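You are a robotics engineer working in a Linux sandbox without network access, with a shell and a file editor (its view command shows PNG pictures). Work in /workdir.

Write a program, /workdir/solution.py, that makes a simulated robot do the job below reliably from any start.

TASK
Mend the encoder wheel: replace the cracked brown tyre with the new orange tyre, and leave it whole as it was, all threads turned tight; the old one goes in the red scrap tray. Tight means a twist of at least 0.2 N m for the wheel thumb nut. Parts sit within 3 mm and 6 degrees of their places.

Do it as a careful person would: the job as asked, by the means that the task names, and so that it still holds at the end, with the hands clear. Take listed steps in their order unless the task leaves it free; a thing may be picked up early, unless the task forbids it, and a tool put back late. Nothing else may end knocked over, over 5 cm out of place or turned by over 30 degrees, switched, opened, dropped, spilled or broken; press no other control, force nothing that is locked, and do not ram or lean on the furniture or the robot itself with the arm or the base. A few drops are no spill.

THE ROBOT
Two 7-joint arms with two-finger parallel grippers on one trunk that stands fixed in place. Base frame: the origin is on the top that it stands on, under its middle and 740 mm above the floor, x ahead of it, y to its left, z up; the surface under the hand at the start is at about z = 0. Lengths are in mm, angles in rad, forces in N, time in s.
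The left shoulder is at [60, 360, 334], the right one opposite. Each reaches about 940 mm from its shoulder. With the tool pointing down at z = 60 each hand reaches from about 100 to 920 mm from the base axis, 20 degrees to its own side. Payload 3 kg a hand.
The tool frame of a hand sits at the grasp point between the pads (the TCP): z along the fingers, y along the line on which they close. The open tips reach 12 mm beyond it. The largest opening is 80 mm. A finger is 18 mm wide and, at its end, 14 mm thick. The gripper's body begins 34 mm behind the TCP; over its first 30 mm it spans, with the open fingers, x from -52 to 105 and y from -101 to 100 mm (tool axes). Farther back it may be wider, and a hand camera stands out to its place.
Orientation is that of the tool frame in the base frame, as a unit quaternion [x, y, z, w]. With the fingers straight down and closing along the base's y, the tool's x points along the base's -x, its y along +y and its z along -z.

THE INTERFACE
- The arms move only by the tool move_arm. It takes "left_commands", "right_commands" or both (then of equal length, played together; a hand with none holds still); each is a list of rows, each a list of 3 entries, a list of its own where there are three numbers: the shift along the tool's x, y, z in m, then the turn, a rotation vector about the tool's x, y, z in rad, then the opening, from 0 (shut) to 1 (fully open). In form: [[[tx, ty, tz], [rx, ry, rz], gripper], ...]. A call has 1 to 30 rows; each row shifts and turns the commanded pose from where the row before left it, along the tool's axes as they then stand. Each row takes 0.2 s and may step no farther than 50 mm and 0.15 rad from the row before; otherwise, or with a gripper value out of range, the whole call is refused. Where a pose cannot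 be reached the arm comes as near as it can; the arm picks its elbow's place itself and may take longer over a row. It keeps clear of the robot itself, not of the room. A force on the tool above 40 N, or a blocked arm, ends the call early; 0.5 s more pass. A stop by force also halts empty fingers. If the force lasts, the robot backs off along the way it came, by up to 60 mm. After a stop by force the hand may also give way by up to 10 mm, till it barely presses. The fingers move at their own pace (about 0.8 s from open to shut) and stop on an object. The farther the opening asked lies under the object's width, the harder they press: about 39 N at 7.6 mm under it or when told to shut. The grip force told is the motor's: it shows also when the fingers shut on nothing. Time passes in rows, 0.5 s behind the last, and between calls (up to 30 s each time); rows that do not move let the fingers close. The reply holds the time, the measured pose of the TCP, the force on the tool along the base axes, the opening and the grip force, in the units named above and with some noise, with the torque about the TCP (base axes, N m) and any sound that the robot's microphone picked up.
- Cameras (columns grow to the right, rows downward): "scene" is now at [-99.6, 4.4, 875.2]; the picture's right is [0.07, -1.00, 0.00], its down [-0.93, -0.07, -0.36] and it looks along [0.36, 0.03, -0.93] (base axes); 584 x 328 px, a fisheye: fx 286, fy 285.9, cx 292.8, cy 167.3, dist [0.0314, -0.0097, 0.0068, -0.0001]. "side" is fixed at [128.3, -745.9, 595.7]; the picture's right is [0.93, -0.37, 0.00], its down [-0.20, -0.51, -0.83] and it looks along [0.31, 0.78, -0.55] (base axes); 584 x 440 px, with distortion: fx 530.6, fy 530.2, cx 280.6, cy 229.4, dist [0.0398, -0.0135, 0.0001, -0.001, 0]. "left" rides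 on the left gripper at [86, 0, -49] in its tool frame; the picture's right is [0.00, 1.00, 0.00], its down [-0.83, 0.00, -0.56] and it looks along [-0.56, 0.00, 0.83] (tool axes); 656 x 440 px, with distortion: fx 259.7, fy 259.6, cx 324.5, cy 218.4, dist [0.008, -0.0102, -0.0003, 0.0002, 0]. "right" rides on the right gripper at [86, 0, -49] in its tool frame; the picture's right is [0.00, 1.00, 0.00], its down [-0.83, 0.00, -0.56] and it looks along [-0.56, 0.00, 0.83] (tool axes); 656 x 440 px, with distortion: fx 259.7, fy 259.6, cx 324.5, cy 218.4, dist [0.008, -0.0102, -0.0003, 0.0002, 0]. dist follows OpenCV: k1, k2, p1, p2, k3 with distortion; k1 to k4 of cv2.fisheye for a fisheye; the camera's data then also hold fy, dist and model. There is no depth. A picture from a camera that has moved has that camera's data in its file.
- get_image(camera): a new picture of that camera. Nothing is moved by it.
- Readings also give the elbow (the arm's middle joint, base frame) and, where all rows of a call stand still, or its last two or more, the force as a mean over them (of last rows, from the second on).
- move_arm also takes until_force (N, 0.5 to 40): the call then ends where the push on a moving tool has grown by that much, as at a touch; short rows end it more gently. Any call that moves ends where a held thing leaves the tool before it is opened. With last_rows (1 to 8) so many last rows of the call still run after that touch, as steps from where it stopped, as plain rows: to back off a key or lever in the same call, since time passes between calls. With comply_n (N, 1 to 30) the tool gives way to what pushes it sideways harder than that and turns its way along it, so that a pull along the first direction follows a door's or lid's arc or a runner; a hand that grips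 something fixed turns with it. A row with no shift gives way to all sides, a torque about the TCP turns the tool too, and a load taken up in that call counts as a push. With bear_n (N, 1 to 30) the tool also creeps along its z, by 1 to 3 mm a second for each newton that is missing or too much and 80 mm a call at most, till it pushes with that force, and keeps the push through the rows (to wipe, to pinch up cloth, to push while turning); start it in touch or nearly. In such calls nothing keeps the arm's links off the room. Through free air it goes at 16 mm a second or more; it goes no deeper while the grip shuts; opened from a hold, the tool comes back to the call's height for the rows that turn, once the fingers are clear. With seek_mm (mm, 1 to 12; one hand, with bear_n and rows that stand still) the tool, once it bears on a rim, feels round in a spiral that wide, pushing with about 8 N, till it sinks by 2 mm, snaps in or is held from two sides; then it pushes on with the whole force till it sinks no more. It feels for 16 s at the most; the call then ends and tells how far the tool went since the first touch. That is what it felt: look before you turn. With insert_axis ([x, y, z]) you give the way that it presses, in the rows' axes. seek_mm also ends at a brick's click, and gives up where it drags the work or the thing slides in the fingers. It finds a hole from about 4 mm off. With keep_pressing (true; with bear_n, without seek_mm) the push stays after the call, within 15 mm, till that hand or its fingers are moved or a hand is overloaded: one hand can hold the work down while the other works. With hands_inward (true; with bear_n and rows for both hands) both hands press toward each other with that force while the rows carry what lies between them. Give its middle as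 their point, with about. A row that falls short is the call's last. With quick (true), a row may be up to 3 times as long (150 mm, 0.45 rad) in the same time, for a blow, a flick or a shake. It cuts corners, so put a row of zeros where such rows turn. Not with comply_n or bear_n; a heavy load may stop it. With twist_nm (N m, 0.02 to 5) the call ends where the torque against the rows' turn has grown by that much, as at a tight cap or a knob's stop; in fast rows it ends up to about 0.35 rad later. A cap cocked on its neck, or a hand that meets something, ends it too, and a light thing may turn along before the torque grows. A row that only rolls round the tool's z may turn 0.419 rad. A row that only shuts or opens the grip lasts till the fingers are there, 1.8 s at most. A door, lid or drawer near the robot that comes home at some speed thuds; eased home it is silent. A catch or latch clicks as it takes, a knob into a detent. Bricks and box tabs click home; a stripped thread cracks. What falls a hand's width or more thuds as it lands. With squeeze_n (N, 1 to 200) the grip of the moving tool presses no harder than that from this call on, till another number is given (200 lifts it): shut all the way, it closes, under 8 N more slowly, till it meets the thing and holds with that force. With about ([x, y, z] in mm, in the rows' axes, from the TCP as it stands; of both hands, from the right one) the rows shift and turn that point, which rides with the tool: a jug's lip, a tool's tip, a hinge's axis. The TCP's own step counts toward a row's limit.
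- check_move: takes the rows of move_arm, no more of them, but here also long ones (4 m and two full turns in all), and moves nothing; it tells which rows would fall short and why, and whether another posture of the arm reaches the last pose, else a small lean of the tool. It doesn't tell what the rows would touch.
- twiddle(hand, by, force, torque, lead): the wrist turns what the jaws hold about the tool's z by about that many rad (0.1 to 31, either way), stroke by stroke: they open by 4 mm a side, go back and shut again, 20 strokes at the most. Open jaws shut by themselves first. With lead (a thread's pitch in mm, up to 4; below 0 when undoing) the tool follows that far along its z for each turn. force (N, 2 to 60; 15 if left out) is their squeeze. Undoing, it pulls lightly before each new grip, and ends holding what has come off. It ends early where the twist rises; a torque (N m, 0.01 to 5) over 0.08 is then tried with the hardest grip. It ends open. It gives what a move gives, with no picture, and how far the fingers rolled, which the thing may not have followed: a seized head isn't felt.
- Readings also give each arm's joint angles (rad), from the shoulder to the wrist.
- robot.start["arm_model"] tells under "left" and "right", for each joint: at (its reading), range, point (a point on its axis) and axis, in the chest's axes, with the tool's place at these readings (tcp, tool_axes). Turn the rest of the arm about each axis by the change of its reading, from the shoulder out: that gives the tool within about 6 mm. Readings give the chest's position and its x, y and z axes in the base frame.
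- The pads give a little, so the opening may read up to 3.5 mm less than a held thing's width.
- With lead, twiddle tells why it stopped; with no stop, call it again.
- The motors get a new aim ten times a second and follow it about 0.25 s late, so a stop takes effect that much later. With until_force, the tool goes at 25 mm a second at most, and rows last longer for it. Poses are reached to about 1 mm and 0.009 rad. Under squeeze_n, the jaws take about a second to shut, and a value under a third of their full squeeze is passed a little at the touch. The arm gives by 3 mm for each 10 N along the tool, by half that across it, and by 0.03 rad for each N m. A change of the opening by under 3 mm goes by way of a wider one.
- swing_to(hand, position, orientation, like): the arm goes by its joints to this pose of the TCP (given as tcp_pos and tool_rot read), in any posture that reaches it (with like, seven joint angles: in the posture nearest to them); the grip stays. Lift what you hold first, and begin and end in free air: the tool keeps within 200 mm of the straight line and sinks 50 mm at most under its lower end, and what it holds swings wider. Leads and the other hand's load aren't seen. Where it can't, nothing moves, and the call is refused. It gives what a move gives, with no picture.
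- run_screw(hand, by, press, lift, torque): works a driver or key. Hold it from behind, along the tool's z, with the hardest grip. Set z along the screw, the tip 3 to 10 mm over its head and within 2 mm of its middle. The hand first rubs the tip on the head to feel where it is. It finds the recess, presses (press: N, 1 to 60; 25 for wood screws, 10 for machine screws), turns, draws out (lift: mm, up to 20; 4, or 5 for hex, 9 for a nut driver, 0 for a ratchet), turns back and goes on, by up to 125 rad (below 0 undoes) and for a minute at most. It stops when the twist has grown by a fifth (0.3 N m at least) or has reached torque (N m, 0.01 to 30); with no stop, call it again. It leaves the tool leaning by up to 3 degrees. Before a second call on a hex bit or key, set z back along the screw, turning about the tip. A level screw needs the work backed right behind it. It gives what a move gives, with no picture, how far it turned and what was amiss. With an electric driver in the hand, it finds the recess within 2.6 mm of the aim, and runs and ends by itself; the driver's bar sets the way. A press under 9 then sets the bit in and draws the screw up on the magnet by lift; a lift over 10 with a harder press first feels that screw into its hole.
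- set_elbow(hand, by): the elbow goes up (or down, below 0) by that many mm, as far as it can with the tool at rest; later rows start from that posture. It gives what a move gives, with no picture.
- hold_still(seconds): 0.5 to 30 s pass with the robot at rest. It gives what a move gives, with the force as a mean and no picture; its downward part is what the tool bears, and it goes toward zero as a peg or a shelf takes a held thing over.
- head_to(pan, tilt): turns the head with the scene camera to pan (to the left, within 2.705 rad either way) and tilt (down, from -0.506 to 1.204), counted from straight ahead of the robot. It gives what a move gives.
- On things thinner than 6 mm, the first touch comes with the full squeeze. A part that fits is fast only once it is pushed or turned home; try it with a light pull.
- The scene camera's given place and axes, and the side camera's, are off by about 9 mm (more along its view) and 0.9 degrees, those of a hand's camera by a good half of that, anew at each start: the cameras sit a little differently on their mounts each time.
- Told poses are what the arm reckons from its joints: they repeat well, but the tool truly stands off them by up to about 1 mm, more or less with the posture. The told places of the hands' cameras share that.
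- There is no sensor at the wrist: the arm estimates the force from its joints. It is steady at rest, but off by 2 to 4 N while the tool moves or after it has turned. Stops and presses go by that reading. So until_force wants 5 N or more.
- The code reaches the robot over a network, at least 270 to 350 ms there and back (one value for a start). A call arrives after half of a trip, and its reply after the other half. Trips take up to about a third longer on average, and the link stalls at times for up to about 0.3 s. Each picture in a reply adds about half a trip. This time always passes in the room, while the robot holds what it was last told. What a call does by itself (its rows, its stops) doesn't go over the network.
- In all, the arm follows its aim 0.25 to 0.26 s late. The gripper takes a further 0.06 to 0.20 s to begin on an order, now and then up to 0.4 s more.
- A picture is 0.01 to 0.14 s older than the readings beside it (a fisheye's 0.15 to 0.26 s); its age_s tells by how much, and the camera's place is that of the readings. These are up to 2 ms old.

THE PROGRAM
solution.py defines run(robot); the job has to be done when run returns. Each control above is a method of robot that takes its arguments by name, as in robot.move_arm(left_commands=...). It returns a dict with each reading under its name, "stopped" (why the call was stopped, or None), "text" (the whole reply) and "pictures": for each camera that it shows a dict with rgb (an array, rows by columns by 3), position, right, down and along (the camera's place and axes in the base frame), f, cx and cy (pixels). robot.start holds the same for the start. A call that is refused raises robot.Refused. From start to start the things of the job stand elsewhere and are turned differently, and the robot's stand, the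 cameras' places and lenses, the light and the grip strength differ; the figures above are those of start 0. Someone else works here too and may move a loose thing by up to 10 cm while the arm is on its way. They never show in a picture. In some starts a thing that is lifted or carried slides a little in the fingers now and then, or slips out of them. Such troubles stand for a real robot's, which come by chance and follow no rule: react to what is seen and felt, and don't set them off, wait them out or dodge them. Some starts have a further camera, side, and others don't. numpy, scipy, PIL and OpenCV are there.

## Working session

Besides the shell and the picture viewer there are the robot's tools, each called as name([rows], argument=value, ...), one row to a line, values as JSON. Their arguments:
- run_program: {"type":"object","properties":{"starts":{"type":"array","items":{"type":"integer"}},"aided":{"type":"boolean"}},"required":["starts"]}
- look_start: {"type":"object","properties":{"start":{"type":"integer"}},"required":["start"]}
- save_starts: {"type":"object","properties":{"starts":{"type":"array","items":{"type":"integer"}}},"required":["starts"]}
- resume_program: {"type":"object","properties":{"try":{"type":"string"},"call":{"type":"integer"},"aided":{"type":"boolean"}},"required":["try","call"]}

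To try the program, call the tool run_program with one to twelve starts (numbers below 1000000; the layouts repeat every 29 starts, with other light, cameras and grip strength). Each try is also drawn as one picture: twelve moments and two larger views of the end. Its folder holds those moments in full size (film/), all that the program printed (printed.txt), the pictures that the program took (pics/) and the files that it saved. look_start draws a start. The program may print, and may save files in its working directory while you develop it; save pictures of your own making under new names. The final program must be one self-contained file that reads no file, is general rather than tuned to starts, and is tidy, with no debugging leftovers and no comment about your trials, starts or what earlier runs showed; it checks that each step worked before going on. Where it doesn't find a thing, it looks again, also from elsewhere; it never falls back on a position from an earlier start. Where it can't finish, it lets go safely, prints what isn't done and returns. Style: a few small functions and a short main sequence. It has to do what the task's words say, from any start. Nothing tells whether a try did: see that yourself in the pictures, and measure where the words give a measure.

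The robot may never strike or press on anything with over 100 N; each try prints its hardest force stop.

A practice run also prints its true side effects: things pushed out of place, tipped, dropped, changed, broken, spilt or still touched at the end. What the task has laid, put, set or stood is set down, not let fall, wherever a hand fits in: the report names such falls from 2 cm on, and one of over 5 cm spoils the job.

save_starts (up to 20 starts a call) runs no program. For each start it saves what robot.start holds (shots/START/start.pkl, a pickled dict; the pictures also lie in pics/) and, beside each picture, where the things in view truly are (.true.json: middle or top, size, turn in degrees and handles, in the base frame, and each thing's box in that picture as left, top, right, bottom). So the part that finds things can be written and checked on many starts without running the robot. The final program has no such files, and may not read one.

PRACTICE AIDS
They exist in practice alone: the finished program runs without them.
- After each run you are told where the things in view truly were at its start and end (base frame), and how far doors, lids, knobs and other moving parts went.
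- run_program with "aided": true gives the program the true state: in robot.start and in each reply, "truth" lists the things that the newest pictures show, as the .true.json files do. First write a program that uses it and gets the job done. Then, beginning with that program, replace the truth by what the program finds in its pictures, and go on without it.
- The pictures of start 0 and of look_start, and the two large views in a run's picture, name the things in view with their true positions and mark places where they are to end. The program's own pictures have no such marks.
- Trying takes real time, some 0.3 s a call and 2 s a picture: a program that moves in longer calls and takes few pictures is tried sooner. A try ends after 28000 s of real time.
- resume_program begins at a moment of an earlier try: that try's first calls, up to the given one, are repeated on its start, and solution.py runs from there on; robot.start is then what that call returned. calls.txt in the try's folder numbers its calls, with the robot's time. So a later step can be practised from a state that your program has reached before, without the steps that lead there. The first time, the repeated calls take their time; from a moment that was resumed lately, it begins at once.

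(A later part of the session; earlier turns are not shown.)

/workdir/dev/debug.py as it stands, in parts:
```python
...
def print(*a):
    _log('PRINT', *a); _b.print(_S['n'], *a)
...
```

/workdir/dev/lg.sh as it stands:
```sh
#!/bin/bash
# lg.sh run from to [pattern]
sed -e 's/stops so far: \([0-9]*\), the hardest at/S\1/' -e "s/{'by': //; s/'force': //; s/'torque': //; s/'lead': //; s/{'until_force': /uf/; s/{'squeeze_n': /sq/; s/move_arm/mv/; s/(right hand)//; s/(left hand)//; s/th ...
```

```bash
cd /workdir; W=230 dev/lg.sh 050_start0 470 500 'mv|PRINT|swing|check|POSE|FIT|>>>' | head -70; grep -h MOUNT runs/050_start0/log.txt
```

```text
470 886 FIT nut_gap<wind_back thumb nut [271.18 -49.75 105.87] [0. 0.] up q 0.40 TRUE [270, -50, 105] 0 80.0 err [1.2 0.2 0.9]
471 888 mv r 1 [270.8, -49.6, 112.8] yaw -2.65 [0. 0.] w 42.6 g 0.1 F [1.5, 1, 0.3] Tz 0.22 j [ 0.6 -0. 0.4 2.8 0. 0.3 -2.7]
472 890 mv r 1 sq20} [270.9, -49.9, 112.4] yaw -2.65 [0. 0.] w 26.3 g 19.4 F [1.5, 1.6, 0.2] Tz 0.2 j [ 0.6 -0. 0.4 2.8 0. 0.3 -2.7]
473 895 mv r 19 {'twist_nm': 1.2} [270.4, -50.3, 112.6] yaw -0.16 [ 0.01 -0. ] w 26.3 g 20.1 F [-2, -3.2, -1.7] Tz 0.31 j [ 0.5 -0. 0.5 2.8 0. 0.3 1.1]
473 895 >>> tighten
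474 896 mv r 1 sq200} [270.4, -50.3, 112.6] yaw -0.16 [ 0.01 -0. ] w 42.3 g 0.2 F [-2.8, 0.3, -2.2] Tz 0.28 j [ 0.5 -0. 0.5 2.8 0. 0.3 1.1]
475 899 mv r 10 [270.4, -49.3, 112.2] yaw -2.63 [0.01 0.01] w 42.3 g 0.0 F [-1.4, -0.1, -1.3] Tz -0.01 j [ 0.6 -0. 0.4 2.8 0. 0.3 -2.7]
476 899 FIT nut_gap<wind_back thumb nut [271.11 -49.85 105.97] [0. 0.] up q 0.40 TRUE [270, -50, 105] 0 75.0 err [1.1 0.1 1. ]
477 901 mv r 1 [270.6, -49.2, 112.3] yaw -2.64 [-0. -0.] w 42.3 g 0.1 F [-1.1, -0.4, -1.1] Tz -0.04 j [ 0.6 -0. 0.4 2.8 0. 0.4 -2.7]
478 903 mv r 1 sq200} [270, -50.1, 112.2] yaw -2.64 [-0. -0.] w 25.5 g 39.4 F [-1.6, -3.8, 0.2] Tz -0.04 j [ 0.6 -0. 0.4 2.8 0. 0.4 -2.7]
479 908 mv r 16 {'twist_nm': 1.2} [270, -49.3, 112.3] yaw 1.77 [-0. -0.01] w 25.8 g 38.9 F [0.3, -0.8, 0.2] Tz 0.72 j [ 0.5 -0. 0.5 2.8 0. 0.4 -0.8]
480 909 mv r 1 sq200} [270, -49.3, 112.2] yaw 1.75 [-0. -0.01] w 41.7 g 0.1 F [0.8, -0.7, 0.1] Tz 0.25 j [ 0.5 -0. 0.5 2.8 0. 0.4 -0.8]
481 911 mv r 5 [270.1, -49.8, 112.3] yaw -2.63 [-0. -0.] w 41.7 g 0.2 F [0.4, 1.2, 0.4] Tz -0.01 j [ 0.6 -0. 0.4 2.8 0. 0.4 -2.7]
482 911 FIT nut_gap<wind_back thumb nut [271.25 -49.64 105.88] [0. 0.] up q 0.39 TRUE [270, -50, 105] 0 59.0 err [1.3 0.4 0.9]
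483 912 mv r 1 [270.1, -48.8, 112.3] yaw -2.64 [-0. -0.] w 41.7 g 0.1 F [0.6, 0.8, 0.4] Tz 0.06 j [ 0.6 -0. 0.4 2.8 0. 0.4 -2.7]
484 914 mv r 1 sq200} [270.6, -49.8, 112.2] yaw -2.64 [-0. -0.] w 26.3 g 39.3 F [1.6, -2, 0.8] Tz -0.01 j [ 0.6 -0. 0.4 2.8 0. 0.4 -2.7]
485 916 mv r 16 {'twist_nm': 0.30000000000000004} [271, -49.9, 112.1] yaw -2.93 [ 0. -0.] w 25.5 g 38.9 F [1, -1.1, 0.3] Tz -0.18 j [ 0.6 -0. 0.4 2.8 0. 0.4 -2.4] stopped in row 3 : the torque grew by the amount asked
485 916 >>> free_hands
486 917 mv r 1 sq200} [271, -49.9, 112.1] yaw -2.93 [ 0. -0.] w 41.7 g 0.1 F [1.3, -0.7, 0.4] Tz -0.08 j [ 0.6 -0. 0.4 2.8 0. 0.4 -2.4]
487 919 mv r 2 [270.2, -50.2, 150.3] yaw -2.93 [0. 0.] w 41.7 g 0.0 F [0.4, -1, -0.7] Tz -0.15 j [ 0.6 -0.2 0.4 2.8 0.1 0.5 -2.5]
487 919 >>> find thumb nut
487 919 >>> close_in thumb nut
487 919 >>> look_at
488 919 POSE vantage right [270.12 -49.42 150. ] yaw -2.48 [-0. -0. -1.] clear 26 strain 0 cpu 0.1
490 921 mv r 4 [271, -49.3, 150] yaw -2.48 [0. 0.] w 41.7 g 0.0 F [-0.4, -1.1, -0.6] Tz 0.1 j [ 0.6 -0.2 0.4 2.8 0.1 0.5 -2.9]
491 921 FIT fit_any_way<lie_among thumb nut [273.53 -47.91 108.15] [0. 0.] up q 0.38 TRUE [270, -50, 105] 0 59.0 err [3.5 2.1 3.2]
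491 921 FIT fit_any_way<lie_among thumb nut [260.86 -57.55 96.2 ] [0. 0.] DOWN q 0.25 TRUE [270, -50, 105] 0 59.0 err [-9.1 -7.6 -8.8]
491 921 FIT fit_any_way<lie_among thumb nut [271.73 -49.27 106.55] [3. 2.] up q 0.40 TRUE [270, -50, 105] 0 59.0 err [1.7 0.7 1.6]
491 921 FIT fit_any_way<lie_among thumb nut [268.23 -51.02 116.82] [58. 31.] DOWN q 0.23 TRUE [270, -50, 105] 0 59.0 err [-1.8 -1. 11.8]
491 921 FIT fit_any_way<lie_among thumb nut [269.26 -51.01 116.92] [48. 42.] up q 0.21 TRUE [270, -50, 105] 0 59.0 err [-0.7 -1. 11.9]
491 921 FIT fit_any_way<lie_among thumb nut [262.74 -56.71 96.57] [13. 0.] DOWN q 0.30 TRUE [270, -50, 105] 0 59.0 err [-7.3 -6.7 -8.4]
491 921 FIT fit_any_way<lie_among thumb nut [254.64 -60.11 96.26] [-54. -12.] DOWN q 0.23 TRUE [270, -50, 105] 0 59.0 err [-15.4 -10.1 -8.7]
491 921 FIT fit_any_way<lie_among thumb nut [259.45 -61.22 100.36] [-36. -43.] DOWN q 0.18 TRUE [270, -50, 105] 0 59.0 err [-10.6 -11.2 -4.6]
491 921 FIT fit_any_way<lie_among thumb nut [277.58 -39.38 13.2 ] [22. 68.] DOWN q 0.32 TRUE [270, -50, 105] 0 59.0 err [ 7.6 10.6 -91.8]
491 921 FIT fit_any_way<lie_among thumb nut [273.51 -47.92 108.14] [0. 0.] up q 0.38 TRUE [270, -50, 105] 0 59.0 err [3.5 2.1 3.1]
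491 921 FIT fit_any_way<lie_among thumb nut [260.88 -57.64 96.7 ] [0. 0.] DOWN q 0.25 TRUE [270, -50, 105] 0 59.0 err [-9.1 -7.6 -8.3]
491 921 FIT fit_any_way<lie_among thumb nut [271.71 -49.28 106.54] [3. 2.] up q 0.40 TRUE [270, -50, 105] 0 59.0 err [1.7 0.7 1.5]
491 921 FIT fit_any_way<lie_among thumb nut [268.24 -51.02 116.84] [58. 32.] DOWN q 0.25 TRUE [270, -50, 105] 0 59.0 err [-1.8 -1. 11.8]
491 921 FIT fit_any_way<lie_among thumb nut [269.16 -51.07 116.81] [48. 42.] up q 0.21 TRUE [270, -50, 105] 0 59.0 err [-0.8 -1.1 11.8]
491 921 FIT fit_any_way<lie_among thumb nut [262.69 -56.76 96.7 ] [13. 0.] DOWN q 0.29 TRUE [270, -50, 105] 0 59.0 err [-7.3 -6.8 -8.3]
491 921 FIT fit_any_way<lie_among thumb nut [255.31 -59.66 96.91] [-54. -12.] DOWN q 0.23 TRUE [270, -50, 105] 0 59.0 err [-14.7 -9.7 -8.1]
491 921 FIT fit_any_way<lie_among thumb nut [266.81 -51.1 105.37] [-35. -40.] up q 0.19 TRUE [270, -50, 105] 0 59.0 err [-3.2 -1.1 0.4]
491 921 FIT fit_any_way<lie_among thumb nut [277.58 -39.38 13.2 ] [22. 68.] DOWN q 0.32 TRUE [270, -50, 105] 0 59.0 err [ 7.6 10.6 -91.8]
491 921 FIT fit_any_way<lie_among thumb nut [ 297.81 -118.27 -4.8 ] [0. 0.] up q 0.28 TRUE [270, -50, 105] 0 59.0 err [ 27.8 -68.3 -109.8]
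491 921 FIT fit_any_way<lie_among thumb nut [ 299.18 -111.8 -0.54] [0. 0.] DOWN q 0.32 TRUE [270, -50, 105] 0 59.0 err [ 29.2 -61.8 -105.5]
491 921 FIT fit_any_way<lie_among thumb nut [ 306.48 -110.24 3.29] [-24. -17.] up q 0.36 TRUE [270, -50, 105] 0 59.0 err [ 36.5 -60.2 -101.7]
491 921 FIT fit_any_way<lie_among thumb nut [ 296.86 -120.8 -4.8 ] [39. 39.] up q 0.28 TRUE [270, -50, 105] 0 59.0 err [ 26.9 -70.8 -109.8]
491 921 FIT fit_any_way<lie_among thumb nut [ 305.36 -110.72 23.66] [-16. 74.] up q 0.28 TRUE [270, -50, 105] 0 59.0 err [ 35.4 -60.7 -81.3]
491 921 FIT fit_any_way<lie_among thumb nut [ 299. -114.55 -1.98] [ 2. 20.] DOWN q 0.35 TRUE [270, -50, 105] 0 59.0 err [ 29. -64.6 -107. ]
491 921 FIT fit_any_way<lie_among thumb nut [ 301.26 -115.3 0.8 ] [-44. 11.] DOWN q 0.34 TRUE [270, -50, 105] 0 59.0 err [ 31.3 -65.3 -104.2]
491 921 FIT fit_any_way<lie_among thumb nut [ 301.31 -120.8 -4.8 ] [-25. -65.] up q 0.36 TRUE [270, -50, 105] 0 59.0 err [ 31.3 -70.8 -109.8]
491 921 FIT fit_any_way<lie_among thumb nut [313.41 -96.34 13.2 ] [-89. 1.] DOWN q 0.30 TRUE [270, -50, 105] 0 59.0 err [ 43.4 -46.3 -91.8]
491 921 FIT fit_any_way<lie_among thumb nut [302.78 13.98 10.53] [0. 0.] up q 0.25 TRUE [270, -50, 105] 0 59.0 err [ 32.8 64. -94.5]
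491 921 FIT fit_any_way<lie_among thumb nut [302.61 12.37 13.93] [0. 0.] DOWN q 0.26 TRUE [270, -50, 105] 0 59.0 err [ 32.6 62.4 -91.1]
491 921 FIT fit_any_way<lie_among thumb nut [307.44 11.37 28.8 ] [10. -0.] up q 0.27 TRUE [270, -50, 105] 0 59.0 err [ 37.4 61.4 -76.2]
491 921 FIT fit_any_way<lie_among thumb nut [301.45 14.1 -3.64] [ 74. -14.] up q 0.35 TRUE [270, -50, 105] 0 59.0 err [ 31.4 64.1 -108.6]
491 921 FIT fit_any_way<lie_among thumb nut [300.85 13.57 1.49] [-4. 59.] DOWN q 0.31 TRUE [270, -50, 105] 0 59.0 err [ 30.9 63.6 -103.5]
491 921 FIT fit_any_way<lie_among thumb nut [303.79 5.26 21.95] [-10. -26.] DOWN q 0.32 TRUE [270, -50, 105] 0 59.0 err [ 33.8 55.3 -83.1]
491 921 FIT fit_any_way<lie_among thumb nut [300.86 17.97 -4.8 ] [-46. 32.] DOWN q 0.34 TRUE [270, -50, 105] 0 59.0 err [ 30.9 68. -109.8]
491 921 FIT fit_any_way<lie_among thumb nut [305.32 12.43 3.41] [ 33. -34.] DOWN q 0.30 TRUE [270, -50, 105] 0 59.0 err [ 35.3 62.4 -101.6]
491 921 FIT fit_any_way<lie_among thumb nut [313.64 10.5 13.2 ] [-90. -0.] DOWN q 0.29 TRUE [270, -50, 105] 0 59.0 err [ 43.6 60.5 -91.8]
491 921 FIT fit_any_way<lie_among thumb nut [ 28.8 -71.32 25.45] [0. 0.] up q 0.04 TRUE [270, -50, 105] 0 59.0 err [-241.2 -21.3 -79.6]
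491 921 FIT fit_any_way<lie_among thumb nut [ -4.8 -77.26 2.29] [0. 0.] DOWN q 0.04 TRUE [270, -50, 105] 0 59.0 err [-274.8 -27.3 -102.7]
491 921 FIT fit_any_way<lie_among thumb nut [ 28.8 -69.55 24.71] [ 41. -41.] up q 0.09 TRUE [270, -50, 105] 0 59.0 err [-241.2 -19.6 -80.3]
491 921 FIT fit_any_way<lie_among thumb nut [ 12.47 -75.12 12. ] [ 52. -37.] up q 0.11 TRUE [270, -50, 105] 0 59.0 err [-257.5 -25.1 -93. ]
491 921 FIT fit_any_way<lie_among thumb nut [ -4.8 -80.91 4.1 ] [-14. 76.] DOWN q 0.29 TRUE [270, -50, 105] 0 59.0 err [-274.8 -30.9 -100.9]
491 921 FIT fit_any_way<lie_among thumb nut [ 28.8 -60.16 28.8 ] [-41. 41.] DOWN q 0.14 TRUE [270, -50, 105] 0 59.0 err [-241.2 -10.2 -76.2]
491 921 FIT fit_any_way<lie_among thumb nut [ 28.8 -59.2 28.8] [-39. 47.] up q 0.16 TRUE [270, -50, 105] 0 59.0 err [-241.2 -9.2 -76.2]
491 921 FIT fit_any_way<lie_among thumb nut [ 28.8 -61.08 28.8 ] [ 15. -75.] DOWN q 0.32 TRUE [270, -50, 105] 0 59.0 err [-241.2 -11.1 -76.2]
491 921 FIT fit_any_way<lie_among thumb nut [ 18.56 -73.98 13.2 ] [-15. 75.] DOWN q 0.83 TRUE [270, -50, 105] 0 59.0 err [-251.4 -24. -91.8]
32 60 MOUNT [22, 24, 26, 28, 30, 32] [270. -50.   0.] [ 1.88 -4.69 11.14] [-1.54 -2.7  -6.17] [270.53 -50.02   0.  ] -4.694848830638018e-05 [4, 3, 4, 3, 4, 4] 0.32651781093665133
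227 445 MOUNT [217, 219, 221, 223, 225, 227] [270.53 -50.02   0.  ] [-2.96  2.57 -0.6 ] [ 0.99  0.63 -4.37] [270.12 -49.42   0.  ] 0.0018717903603053692 [4, 4, 4, 3, 4, 4] 0.21311850162459506
```

```bash
cd /workdir; cat > dev/s1.py <<'EOF'
import glob,re,numpy as np
out={}
for f in sorted(glob.glob('runs/04[0-9]_*/log.txt')+glob.glob('runs/050_*/log.txt')):
    wheel=None; last=None
    for l in open(f):
        if ' MOUNT ' in l and 'FAILED' not in l:
            a=re.findall(r'\[([^\]]*)\]',l); wheel=np.array(a[4].split(),float)
        m=re.match(r'(\d+) \d+ FIT fit_any_way<lie_among (\w+ \w+) \[([^\]]*)\] \[ ?0\. +0\.\] up q ([\d.]+)',l)
        if m and wheel is not None and m[1]!=last:
            last=m[1]; c=np.array(m[3].split(),float)
            seat={'thumb nut':105.5,'side plate':91}.get(m[2],76)
            d=c-wheel-[0,0,seat]
            if np.linalg.norm(d)<12: out.setdefault(m[2],[]).append((np.linalg.norm(d),np.hypot(*d[:2]),float(m[4]),f,m[1]))
for k,v in out.items():
    v.sort(reverse=True); print(k,len(v),np.percentile([x[0] for x in v],[50,90,99]).round(1), 'minq',min(x[2] for x in v))
    for x in v[:6]: print('   ',np.round(x[:3],2),x[3:])
v=sorted(out['thumb nut'],key=lambda x:x[2])
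for x in v[:10]: print('   ',np.round(x[:3],2),x[3:])
EOF
python3 dev/s1.py
```

```text
thumb nut 80 [1.8 2.3 5.2] minq 0.38
    [7.72 0.42 0.51] ('runs/046_start6069/log.txt', '113')
    [4.58 3.73 0.38] ('runs/050_start0/log.txt', '491')
    [3.   2.49 0.56] ('runs/050_start490/log.txt', '35')
    [2.72 1.89 0.44] ('runs/047_start777013/log.txt', '410')
    [2.49 1.89 0.58] ('runs/048_start6058/log.txt', '464')
    [2.45 2.16 0.53] ('runs/048_start452/log.txt', '476')
side plate 78 [2.  2.4 2.9] minq 0.52
    [2.98 1.7  0.57] ('runs/048_start452/log.txt', '147')
    [2.82 1.48 0.6 ] ('runs/047_start555001/log.txt', '139')
    [2.77 2.01 0.57] ('runs/050_start490/log.txt', '174')
    [2.62 1.48 0.59] ('runs/046_start6176/log.txt', '144')
    [2.59 1.86 0.58] ('runs/047_start6058/log.txt', '147')
    [2.54 1.39 0.56] ('runs/049_start5/log.txt', '170')
old tyre 38 [2.  2.8 3.5] minq 0.43
    [3.59 1.56 0.52] ('runs/047_start6087/log.txt', '186')
    [3.34 2.55 0.51] ('runs/047_start6116/log.txt', '182')
    [3.04 2.19 0.5 ] ('runs/047_start6000/log.txt', '182')
    [2.98 2.2  0.48] ('runs/050_start7/log.txt', '212')
    [2.7  1.87 0.48] ('runs/047_start777013/log.txt', '174')
    [2.64 1.62 0.48] ('runs/047_start6020/log.txt', '165')
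new tyre 37 [2.1 2.6 2.9] minq 0.51
    [2.89 2.18 0.57] ('runs/046_start18452/log.txt', '289')
    [2.79 1.99 0.58] ('runs/047_start555001/log.txt', '234')
    [2.61 1.83 0.56] ('runs/046_start6118/log.txt', '235')
    [2.57 2.03 0.57] ('runs/046_start6176/log.txt', '240')
    [2.57 2.02 0.56] ('runs/050_start230/log.txt', '273')
    [2.56 1.99 0.54] ('runs/046_start6174/log.txt', '345')
    [4.58 3.73 0.38] ('runs/050_start0/log.txt', '491')
    [1.56 1.49 0.4 ] ('runs/050_start0/log.txt', '674')
    [1.88 1.39 0.42] ('runs/050_start230/log.txt', '36')
    [1.47 0.93 0.42] ('runs/049_start230/log.txt', '38')
    [1.14 0.84 0.43] ('runs/050_start230/log.txt', '428')
    [2.72 1.89 0.44] ('runs/047_start777013/log.txt', '410')
    [1.23 1.03 0.44] ('runs/050_start10/log.txt', '33')
    [2.1  1.44 0.45] ('runs/047_start777013/log.txt', '36')
    [1.02 0.7  0.47] ('runs/050_start10/log.txt', '667')
    [2.26 1.65 0.48] ('runs/047_start555001/log.txt', '36')
```

```bash
cd /workdir; W=170 dev/lg.sh 050_start0 338 343 'mv|PRINT|POSE|lie_near'; echo; W=170 dev/lg.sh 050_start10 314 320 'mv|PRINT|POSE|lie_near'; echo;  W=170 dev/lg.sh 050_start10 505 510 'mv|PRINT|POSE|lie_near'; ls runs/050_start0/pics | grep -E "^0?34[0-9]"; ls runs/050_start10/pics | grep -E "^0?(31[0-9]|50[0-9])"; cat dev/mont.py | head -30
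```

```text
338 627 mv r 8 [271.1, 97.8, 150.5] yaw 0.26 [-0.62 -0.16] w 44.8 g 0.1 F [1.8, -0.1, -0.3] Tz -0.06 j [0.5 0.5 0.6 2. 0.2 1.3 0.6]
339 628 mv r 4 [272.9, 96.7, 64] yaw 0.27 [-0.62 -0.17] w 44.8 g 0.0 F [2, 0.2, 0.3] Tz 0.09 j [0.5 0.7 0.5 2. 0.2 1.1 0.6]
340 628 FIT fit_any_way<lie_near thumb nut [265.09 96.54 18.47] [0. 0.] up q 0.12 TRUE [269, 97, 14] 90 105.0 err [-3.9 -0.5 4.5]
340 628 FIT fit_any_way<lie_near thumb nut [276.03 96.73 4.15] [0. 0.] DOWN q 0.14 TRUE [269, 97, 14] 90 105.0 err [ 7. -0.3 -9.9]
340 628 FIT fit_any_way<lie_near thumb nut [271.68 96.99 22.17] [68. 5.] DOWN q 0.29 TRUE [269, 97, 14] 90 105.0 err [ 2.7 -0. 8.2]
340 628 FIT fit_any_way<lie_near thumb nut [270.15 96.54 13.2 ] [74. 16.] DOWN q 0.49 TRUE [269, 97, 14] 90 105.0 err [ 1.1 -0.5 -0.8]
341 632 mv r 6 uf7} [272.3, 97, 40.6] yaw 0.26 [-0.62 -0.17] w 44.8 g 0.0 F [-0.9, 1.1, 0.9] Tz -0.05 j [0.5 0.7 0.5 2. 0.2 1.1 0.6]
342 632 FIT fit_any_way<lie_near thumb nut [263.81 96.21 21.15] [0. 0.] up q 0.10 TRUE [269, 97, 14] 90 105.0 err [-5.2 -0.8 7.1]
342 632 FIT fit_any_way<lie_near thumb nut [277.44 94.89 3.88] [0. 0.] DOWN q 0.14 TRUE [269, 97, 14] 90 105.0 err [ 8.4 -2.1 -10.1]
342 632 FIT fit_any_way<lie_near thumb nut [271.3 96.51 11.22] [76. 14.] DOWN q 0.22 TRUE [269, 97, 14] 90 105.0 err [ 2.3 -0.5 -2.8]
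342 632 FIT fit_any_way<lie_near thumb nut [270.56 96.35 13.2 ] [75. 15.] DOWN q 0.51 TRUE [269, 97, 14] 90 105.0 err [ 1.6 -0.6 -0.8]
342 632 PRINT Trouble: the thumb nut has moved
343 635 mv r 4 [271.7, 96.3, 151.1] yaw 0.26 [-0.62 -0.17] w 44.8 g 0.1 F [-1.5, -0.1, -0.8] Tz -0.07 j [0.5 0.5 0.5 2. 0.2 1.3 0.6]

315 640 mv l 5 [294.5, 139.9, 150] yaw -0.52 [0. 0.01] w 44.7 g 0.2 F [1, 1.9, -1.1] Tz -0.09 j [ 0.8 -0.3 -0. 3. -0. 0.5 0.3]
316 641 mv l 4 [294.4, 139.7, 60.7] yaw -0.52 [-0. -0.] w 44.7 g 0.0 F [1.1, 1.5, -0.8] Tz -0.14 j [ 0.8 0.1 -0. 2.9 0. 0.1 0.2]
317 641 FIT fit_any_way<lie_near thumb nut [301.68 137.69 3.9 ] [0. 0.] up q 0.18 TRUE [292, 142, 14] 90 60.0 err [ 9.7 -4.3 -10.1]
317 641 FIT fit_any_way<lie_near thumb nut [296.85 138.7 14.27] [0. 0.] DOWN q 0.25 TRUE [292, 142, 14] 90 60.0 err [ 4.9 -3.3 0.3]
317 641 FIT fit_any_way<lie_near thumb nut [301.49 134.63 18.46] [ 51. -28.] up q 0.28 TRUE [292, 142, 14] 90 60.0 err [ 9.5 -7.4 4.5]
317 641 FIT fit_any_way<lie_near thumb nut [292.37 141.11 13.2 ] [ 63. -27.] DOWN q 0.46 TRUE [292, 142, 14] 90 60.0 err [ 0.4 -0.9 -0.8]
318 645 mv l 6 uf7} [294.8, 139.8, 39.3] yaw -0.52 [ 0. -0.] w 44.7 g 0.0 F [0.3, -0.6, 1.1] Tz 0.37 j [0.8 0.2 0. 2.9 0. 0. 0.2]
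319 645 FIT fit_any_way<lie_near thumb nut [296.82 138.43 10.6 ] [0. 0.] up q 0.20 TRUE [292, 142, 14] 90 60.0 err [ 4.8 -3.6 -3.4]
319 645 FIT fit_any_way<lie_near thumb nut [298.74 136.19 16.2 ] [0. 0.] DOWN q 0.21 TRUE [292, 142, 14] 90 60.0 err [ 6.7 -5.8 2.2]
319 645 FIT fit_any_way<lie_near thumb nut [292.24 141.14 13.54] [ 60. -30.] DOWN q 0.24 TRUE [292, 142, 14] 90 60.0 err [ 0.2 -0.9 -0.5]
319 645 FIT fit_any_way<lie_near thumb nut [292.59 141.01 13.2 ] [ 62. -28.] DOWN q 0.53 TRUE [292, 142, 14] 90 60.0 err [ 0.6 -1. -0.8]
319 645 PRINT Trouble: the thumb nut has moved
320 648 mv l 4 [294.6, 139.5, 149.9] yaw -0.52 [ 0. -0.] w 44.7 g 0.0 F [0.2, -0.5, -0.2] Tz 0.05 j [ 0.8 -0.3 -0.1 3. -0. 0.5 0.3]

505 1312 mv l 5 [294.4, 139.6, 150.5] yaw -0.53 [-0. 0.] w 44.7 g 0.0 F [-0.6, -0.1, 0.4] Tz 0.15 j [ 0.7 -0.3 0. 3. 0. 0.5 0.2]
506 1313 mv l 4 [293.4, 139.4, 61] yaw -0.51 [0. 0.] w 44.7 g 0.1 F [-1.2, -0.5, 2.3] Tz 0.18 j [ 0.7 0.1 0. 2.9 -0. 0.1 0.3]
507 1313 FIT fit_any_way<lie_near thumb nut [300.85 138.11 5.61] [0. 0.] up q 0.17 TRUE [292, 142, 14] 90 60.0 err [ 8.9 -3.9 -8.4]
507 1313 FIT fit_any_way<lie_near thumb nut [294.84 139.23 16.63] [0. 0.] DOWN q 0.24 TRUE [292, 142, 14] 90 60.0 err [ 2.8 -2.8 2.6]
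507 1313 FIT fit_any_way<lie_near thumb nut [301.81 135.88 19.52] [ 62. -17.] up q 0.28 TRUE [292, 142, 14] 90 60.0 err [ 9.8 -6.1 5.5]
507 1313 FIT fit_any_way<lie_near thumb nut [292.97 140.93 13.2 ] [ 64. -26.] DOWN q 0.43 TRUE [292, 142, 14] 90 60.0 err [ 1. -1.1 -0.8]
508 1317 mv l 6 uf7} [294.7, 139.7, 38.8] yaw -0.52 [0. 0.] w 44.7 g 0.0 F [-0.1, 0.6, -0.9] Tz 0.02 j [ 0.7 0.2 0. 2.9 -0. 0. 0.3]
509 1317 FIT fit_any_way<lie_near thumb nut [295.89 140.45 12.34] [0. 0.] up q 0.22 TRUE [292, 142, 14] 90 60.0 err [ 3.9 -1.6 -1.7]
509 1317 FIT fit_any_way<lie_near thumb nut [302.3 136.41 14.52] [0. 0.] DOWN q 0.24 TRUE [292, 142, 14] 90 60.0 err [10.3 -5.6 0.5]
509 1317 FIT fit_any_way<lie_near thumb nut [293.86 140.51 12.59] [ 64. -25.] DOWN q 0.24 TRUE [292, 142, 14] 90 60.0 err [ 1.9 -1.5 -1.4]
509 1317 FIT fit_any_way<lie_near thumb nut [293.04 140.81 13.2 ] [ 63. -27.] DOWN q 0.54 TRUE [292, 142, 14] 90 60.0 err [ 1. -1.2 -0.8]
509 1317 PRINT Trouble: the thumb nut has moved
510 1320 mv l 4 [294.9, 140.6, 149.8] yaw -0.52 [ 0. -0.] w 44.7 g 0.0 F [2.1, -1.3, -2.9] Tz -0.34 j [ 0.8 -0.3 -0. 3. -0. 0.5 0.2]
344_right.json
344_right.png
348_right.json
348_right.png
310_left.json
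310_left.png
315_left.json
315_left.png
507_left.json
507_left.png
import cv2,numpy as np,sys
def mont(files,cols,out,scale=1):
    ims=[cv2.imread(f) if isinstance(f,str) else f for f in files]
    h=max(i.shape[0] for i in ims);w=max(i.shape[1] for i in ims)
    rows=(len(ims)+cols-1)//cols
    M=np.zeros((rows*h,cols*w,3),np.uint8)
    for k,i in enumerate(ims):
        M[k//cols*h:k//cols*h+i.shape[0],k%cols*w:k%cols*w+i.shape[1]]=i
    if scale!=1: M=cv2.resize(M,None,fx=scale,fy=scale,interpolation=cv2.INTER_AREA if scale<1 else cv2.INTER_CUBIC)
    cv2.imwrite(out,M)
if __name__=='__main__':
    mont(sys.argv[4:],int(sys.argv[2]),sys.argv[1],float(sys.argv[3]))
```

```bash
cd /workdir; W=150 dev/lg.sh 050_start10 320 503 'PRINT|POSE|FIT.* 13\.2 ' | awk '/POSE|PRINT/ || /err \[ ?-?[0-9]\.[0-9]? +-?[0-9]\.[0-9]? /' | head -60
```

```text
321 648 POSE vantage left [292.12 140.83 150. ] yaw 2.69 [-0. 0. -1.] clear 52 strain 0 cpu 0.1
324 654 FIT fit_any_way<lie_among thumb nut [291.38 140.9 13.2 ] [ 61. -29.] DOWN q 0.24 TRUE [292, 142, 14] 90 60.0 err [-0.6 -1.1 -0.8]
324 654 FIT fit_any_way<lie_among thumb nut [291.38 140.9 13.2 ] [ 61. -29.] DOWN q 0.24 TRUE [292, 142, 14] 90 60.0 err [-0.6 -1.1 -0.8]
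325 654 POSE vantage left [292.12 140.83 230. ] yaw 2.69 [-0. 0. -1.] clear 99 strain 0 cpu 0.1
328 671 FIT fit_any_way<lie_among thumb nut [292.93 148.75 13.2 ] [ 59. -31.] DOWN q 0.25 TRUE [292, 142, 14] 90 60.0 err [ 0.9 6.7 -0.8]
329 671 POSE vantage left [292.12 140.83 230. ] yaw -1.24 [ 0. -0. -1.] clear 64 strain 0 cpu 0.1
332 692 FIT fit_any_way<lie_among thumb nut [290.02 142.51 13.2 ] [84. 6.] DOWN q 0.36 TRUE [292, 142, 14] 90 60.0 err [-2. 0.5 -0.8]
332 692 FIT fit_any_way<lie_among thumb nut [290.11 141.92 13.2 ] [84. 6.] DOWN q 0.36 TRUE [292, 142, 14] 90 60.0 err [-1.9 -0.1 -0.8]
333 692 POSE vantage left [ 443.35 -133.62 150. ] yaw -1.24 [ 0. -0. -1.] clear 20 strain 0 cpu 0.1
363 779 POSE vantage right [ 353.62 -449.04 150. ] yaw -1.24 [ 0. -0. -1.] clear 59 strain 3 cpu 0.1
379 812 POSE vantage left [301.64 140.95 150. ] yaw 2.69 [-0. 0. -1.] clear 57 strain 0 cpu 0.1
383 823 FIT fit_any_way<lie_among thumb nut [296.24 138.81 13.2 ] [-61. 29.] DOWN q 0.29 TRUE [292, 142, 14] 90 60.0 err [ 4.2 -3.2 -0.8]
384 823 POSE vantage left [237.64 54.95 150. ] yaw 2.69 [-0. 0. -1.] clear 30 strain 0 cpu 0.1
387 843 FIT fit_any_way<lie_among thumb nut [295.19 136.27 13.2 ] [-68. 22.] DOWN q 0.36 TRUE [292, 142, 14] 90 60.0 err [ 3.2 -5.7 -0.8]
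388 843 POSE vantage left [295.19 136.27 150. ] yaw 2.69 [-0. 0. -1.] clear 50 strain 0 cpu 0.1
391 861 FIT fit_any_way<lie_among thumb nut [291.78 141.55 13.2 ] [ 61. -29.] DOWN q 0.30 TRUE [292, 142, 14] 90 60.0 err [-0.2 -0.5 -0.8]
391 861 FIT fit_any_way<lie_among thumb nut [291.79 141.55 13.2 ] [ 61. -29.] DOWN q 0.30 TRUE [292, 142, 14] 90 60.0 err [-0.2 -0.5 -0.8]
392 861 POSE vantage left [237.64 -61.05 150. ] yaw 1.90 [-0. 0. -1.] clear 26 strain 3 cpu 0.1
401 910 POSE vantage left [225.64 -63.05 150. ] yaw 1.90 [-0. 0. -1.] clear 26 strain 0 cpu 0.1
407 923 POSE vantage left [221.64 60.95 150. ] yaw 2.69 [-0. 0. -1.] clear 46 strain 0 cpu 0.1
410 941 FIT fit_any_way<lie_among thumb nut [294.24 136.18 13.2 ] [-69. 21.] DOWN q 0.39 TRUE [292, 142, 14] 90 60.0 err [ 2.2 -5.8 -0.8]
411 941 POSE vantage left [294.24 136.18 150. ] yaw 2.69 [-0. 0. -1.] clear 50 strain 0 cpu 0.1
414 961 FIT fit_any_way<lie_among thumb nut [291.52 141.16 13.2 ] [ 61. -29.] DOWN q 0.32 TRUE [292, 142, 14] 90 60.0 err [-0.5 -0.8 -0.8]
414 961 FIT fit_any_way<lie_among thumb nut [291.51 141.16 13.2 ] [ 61. -29.] DOWN q 0.32 TRUE [292, 142, 14] 90 60.0 err [-0.5 -0.8 -0.8]
415 961 POSE vantage left [285.64 148.95 150. ] yaw 2.69 [-0. 0. -1.] clear 57 strain 1 cpu 0.1
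418 978 FIT fit_any_way<lie_among thumb nut [297.92 141.61 13.2 ] [-52. 38.] DOWN q 0.31 TRUE [292, 142, 14] 90 60.0 err [ 5.9 -0.4 -0.8]
418 978 FIT fit_any_way<lie_among thumb nut [297.96 141.61 13.2 ] [-53. 37.] DOWN q 0.31 TRUE [292, 142, 14] 90 60.0 err [ 6. -0.4 -0.8]
422 998 POSE vantage left [247.64 46.95 150. ] yaw 2.69 [-0. 0. -1.] clear 26 strain 0 cpu 0.1
425 1002 FIT fit_any_way<lie_among thumb nut [291.15 141.31 13.2 ] [ 60. -30.] DOWN q 0.31 TRUE [292, 142, 14] 90 60.0 err [-0.8 -0.7 -0.8]
426 1002 POSE vantage left [297.64 50.95 150. ] yaw 2.69 [-0. 0. -1.] clear 26 strain 0 cpu 0.1
430 1021 POSE vantage left [305.64 132.95 150. ] yaw 2.69 [-0. 0. -1.] clear 51 strain 0 cpu 0.1
433 1040 FIT fit_any_way<lie_among thumb nut [291.55 141.59 13.2 ] [ 59. -31.] DOWN q 0.29 TRUE [292, 142, 14] 90 60.0 err [-0.4 -0.4 -0.8]
434 1040 POSE vantage left [269.61 -0.4 180. ] yaw -0.00 [ 0. 0. -1.] clear 56 strain 0 cpu 0.1
438 1065 FIT fit_any_way<lie_among thumb nut [289.83 138.3 13.2 ] [ 58. -32.] DOWN q 0.44 TRUE [292, 142, 14] 90 60.0 err [-2.2 -3.7 -0.8]
439 1065 POSE vantage left [289.83 138.3 150. ] yaw -0.00 [ 0. 0. -1.] clear 54 strain 0 cpu 0.1
443 1086 FIT fit_any_way<lie_among thumb nut [292.06 141.33 13.2 ] [ 60. -30.] DOWN q 0.40 TRUE [292, 142, 14] 90 60.0 err [ 0.1 -0.7 -0.8]
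443 1086 FIT fit_any_way<lie_among thumb nut [292.05 141.34 13.2 ] [ 60. -30.] DOWN q 0.40 TRUE [292, 142, 14] 90 60.0 err [ 0.1 -0.7 -0.8]
444 1086 POSE vantage left [483.82 288.07 150. ] yaw -0.00 [ 0. 0. -1.] clear 26 strain 0 cpu 0.1
450 1109 POSE vantage left [269.61 -0.4 180. ] yaw 2.10 [-0. 0. -1.] clear 56 strain 0 cpu 0.1
456 1128 FIT fit_any_way<lie_among thumb nut [291.86 134.72 13.2 ] [-84. 6.] DOWN q 0.37 TRUE [292, 142, 14] 90 60.0 err [-0.1 -7.3 -0.8]
457 1128 POSE vantage left [223.99 70.8 150. ] yaw 2.10 [-0. 0. -1.] clear 50 strain 0 cpu 0.1
461 1148 FIT fit_any_way<lie_among thumb nut [293.31 136.14 13.2 ] [-73. 17.] DOWN q 0.43 TRUE [292, 142, 14] 90 60.0 err [ 1.3 -5.9 -0.8]
462 1148 POSE vantage left [293.31 136.14 150. ] yaw 2.89 [-0. 0. -1.] clear 54 strain 0 cpu 0.1
465 1168 FIT fit_any_way<lie_among thumb nut [291.87 141.59 13.2 ] [ 61. -29.] DOWN q 0.22 TRUE [292, 142, 14] 90 60.0 err [-0.1 -0.4 -0.8]
466 1168 POSE vantage left [269.61 -0.4 180. ] yaw -2.10 [-0. -0. -1.] clear 56 strain 0 cpu 0.1
483 1235 POSE vantage right [269.61 199.6 180. ] yaw -0.00 [ 0. 0. -1.] clear 36 strain 0 cpu 0.1
487 1244 FIT fit_any_way<lie_among thumb nut [291.84 140.99 13.2 ] [ 60. -30.] DOWN q 0.37 TRUE [292, 142, 14] 90 60.0 err [-0.2 -1. -0.8]
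497 1286 POSE vantage left [291.84 140.99 150. ] yaw -0.00 [ 0. 0. -1.] clear 57 strain 0 cpu 0.1
501 1291 FIT fit_any_way<lie_among thumb nut [291.64 141.09 13.2 ] [ 59. -31.] DOWN q 0.40 TRUE [292, 142, 14] 90 60.0 err [-0.4 -0.9 -0.8]
501 1291 FIT fit_any_way<lie_among thumb nut [291.64 141.09 13.2 ] [ 59. -31.] DOWN q 0.40 TRUE [292, 142, 14] 90 60.0 err [-0.4 -0.9 -0.8]
501 1291 PRINT FOUND [292. 141. 13.] [ 0.86 -0.51 0. ] TRUE ([292, 142, 14], 90)
502 1291 POSE pick_up left [293.79 139.8 16.2 ] yaw -0.52 [ 0. -0. -1.] clear 5 strain 0 cpu 0.1
```

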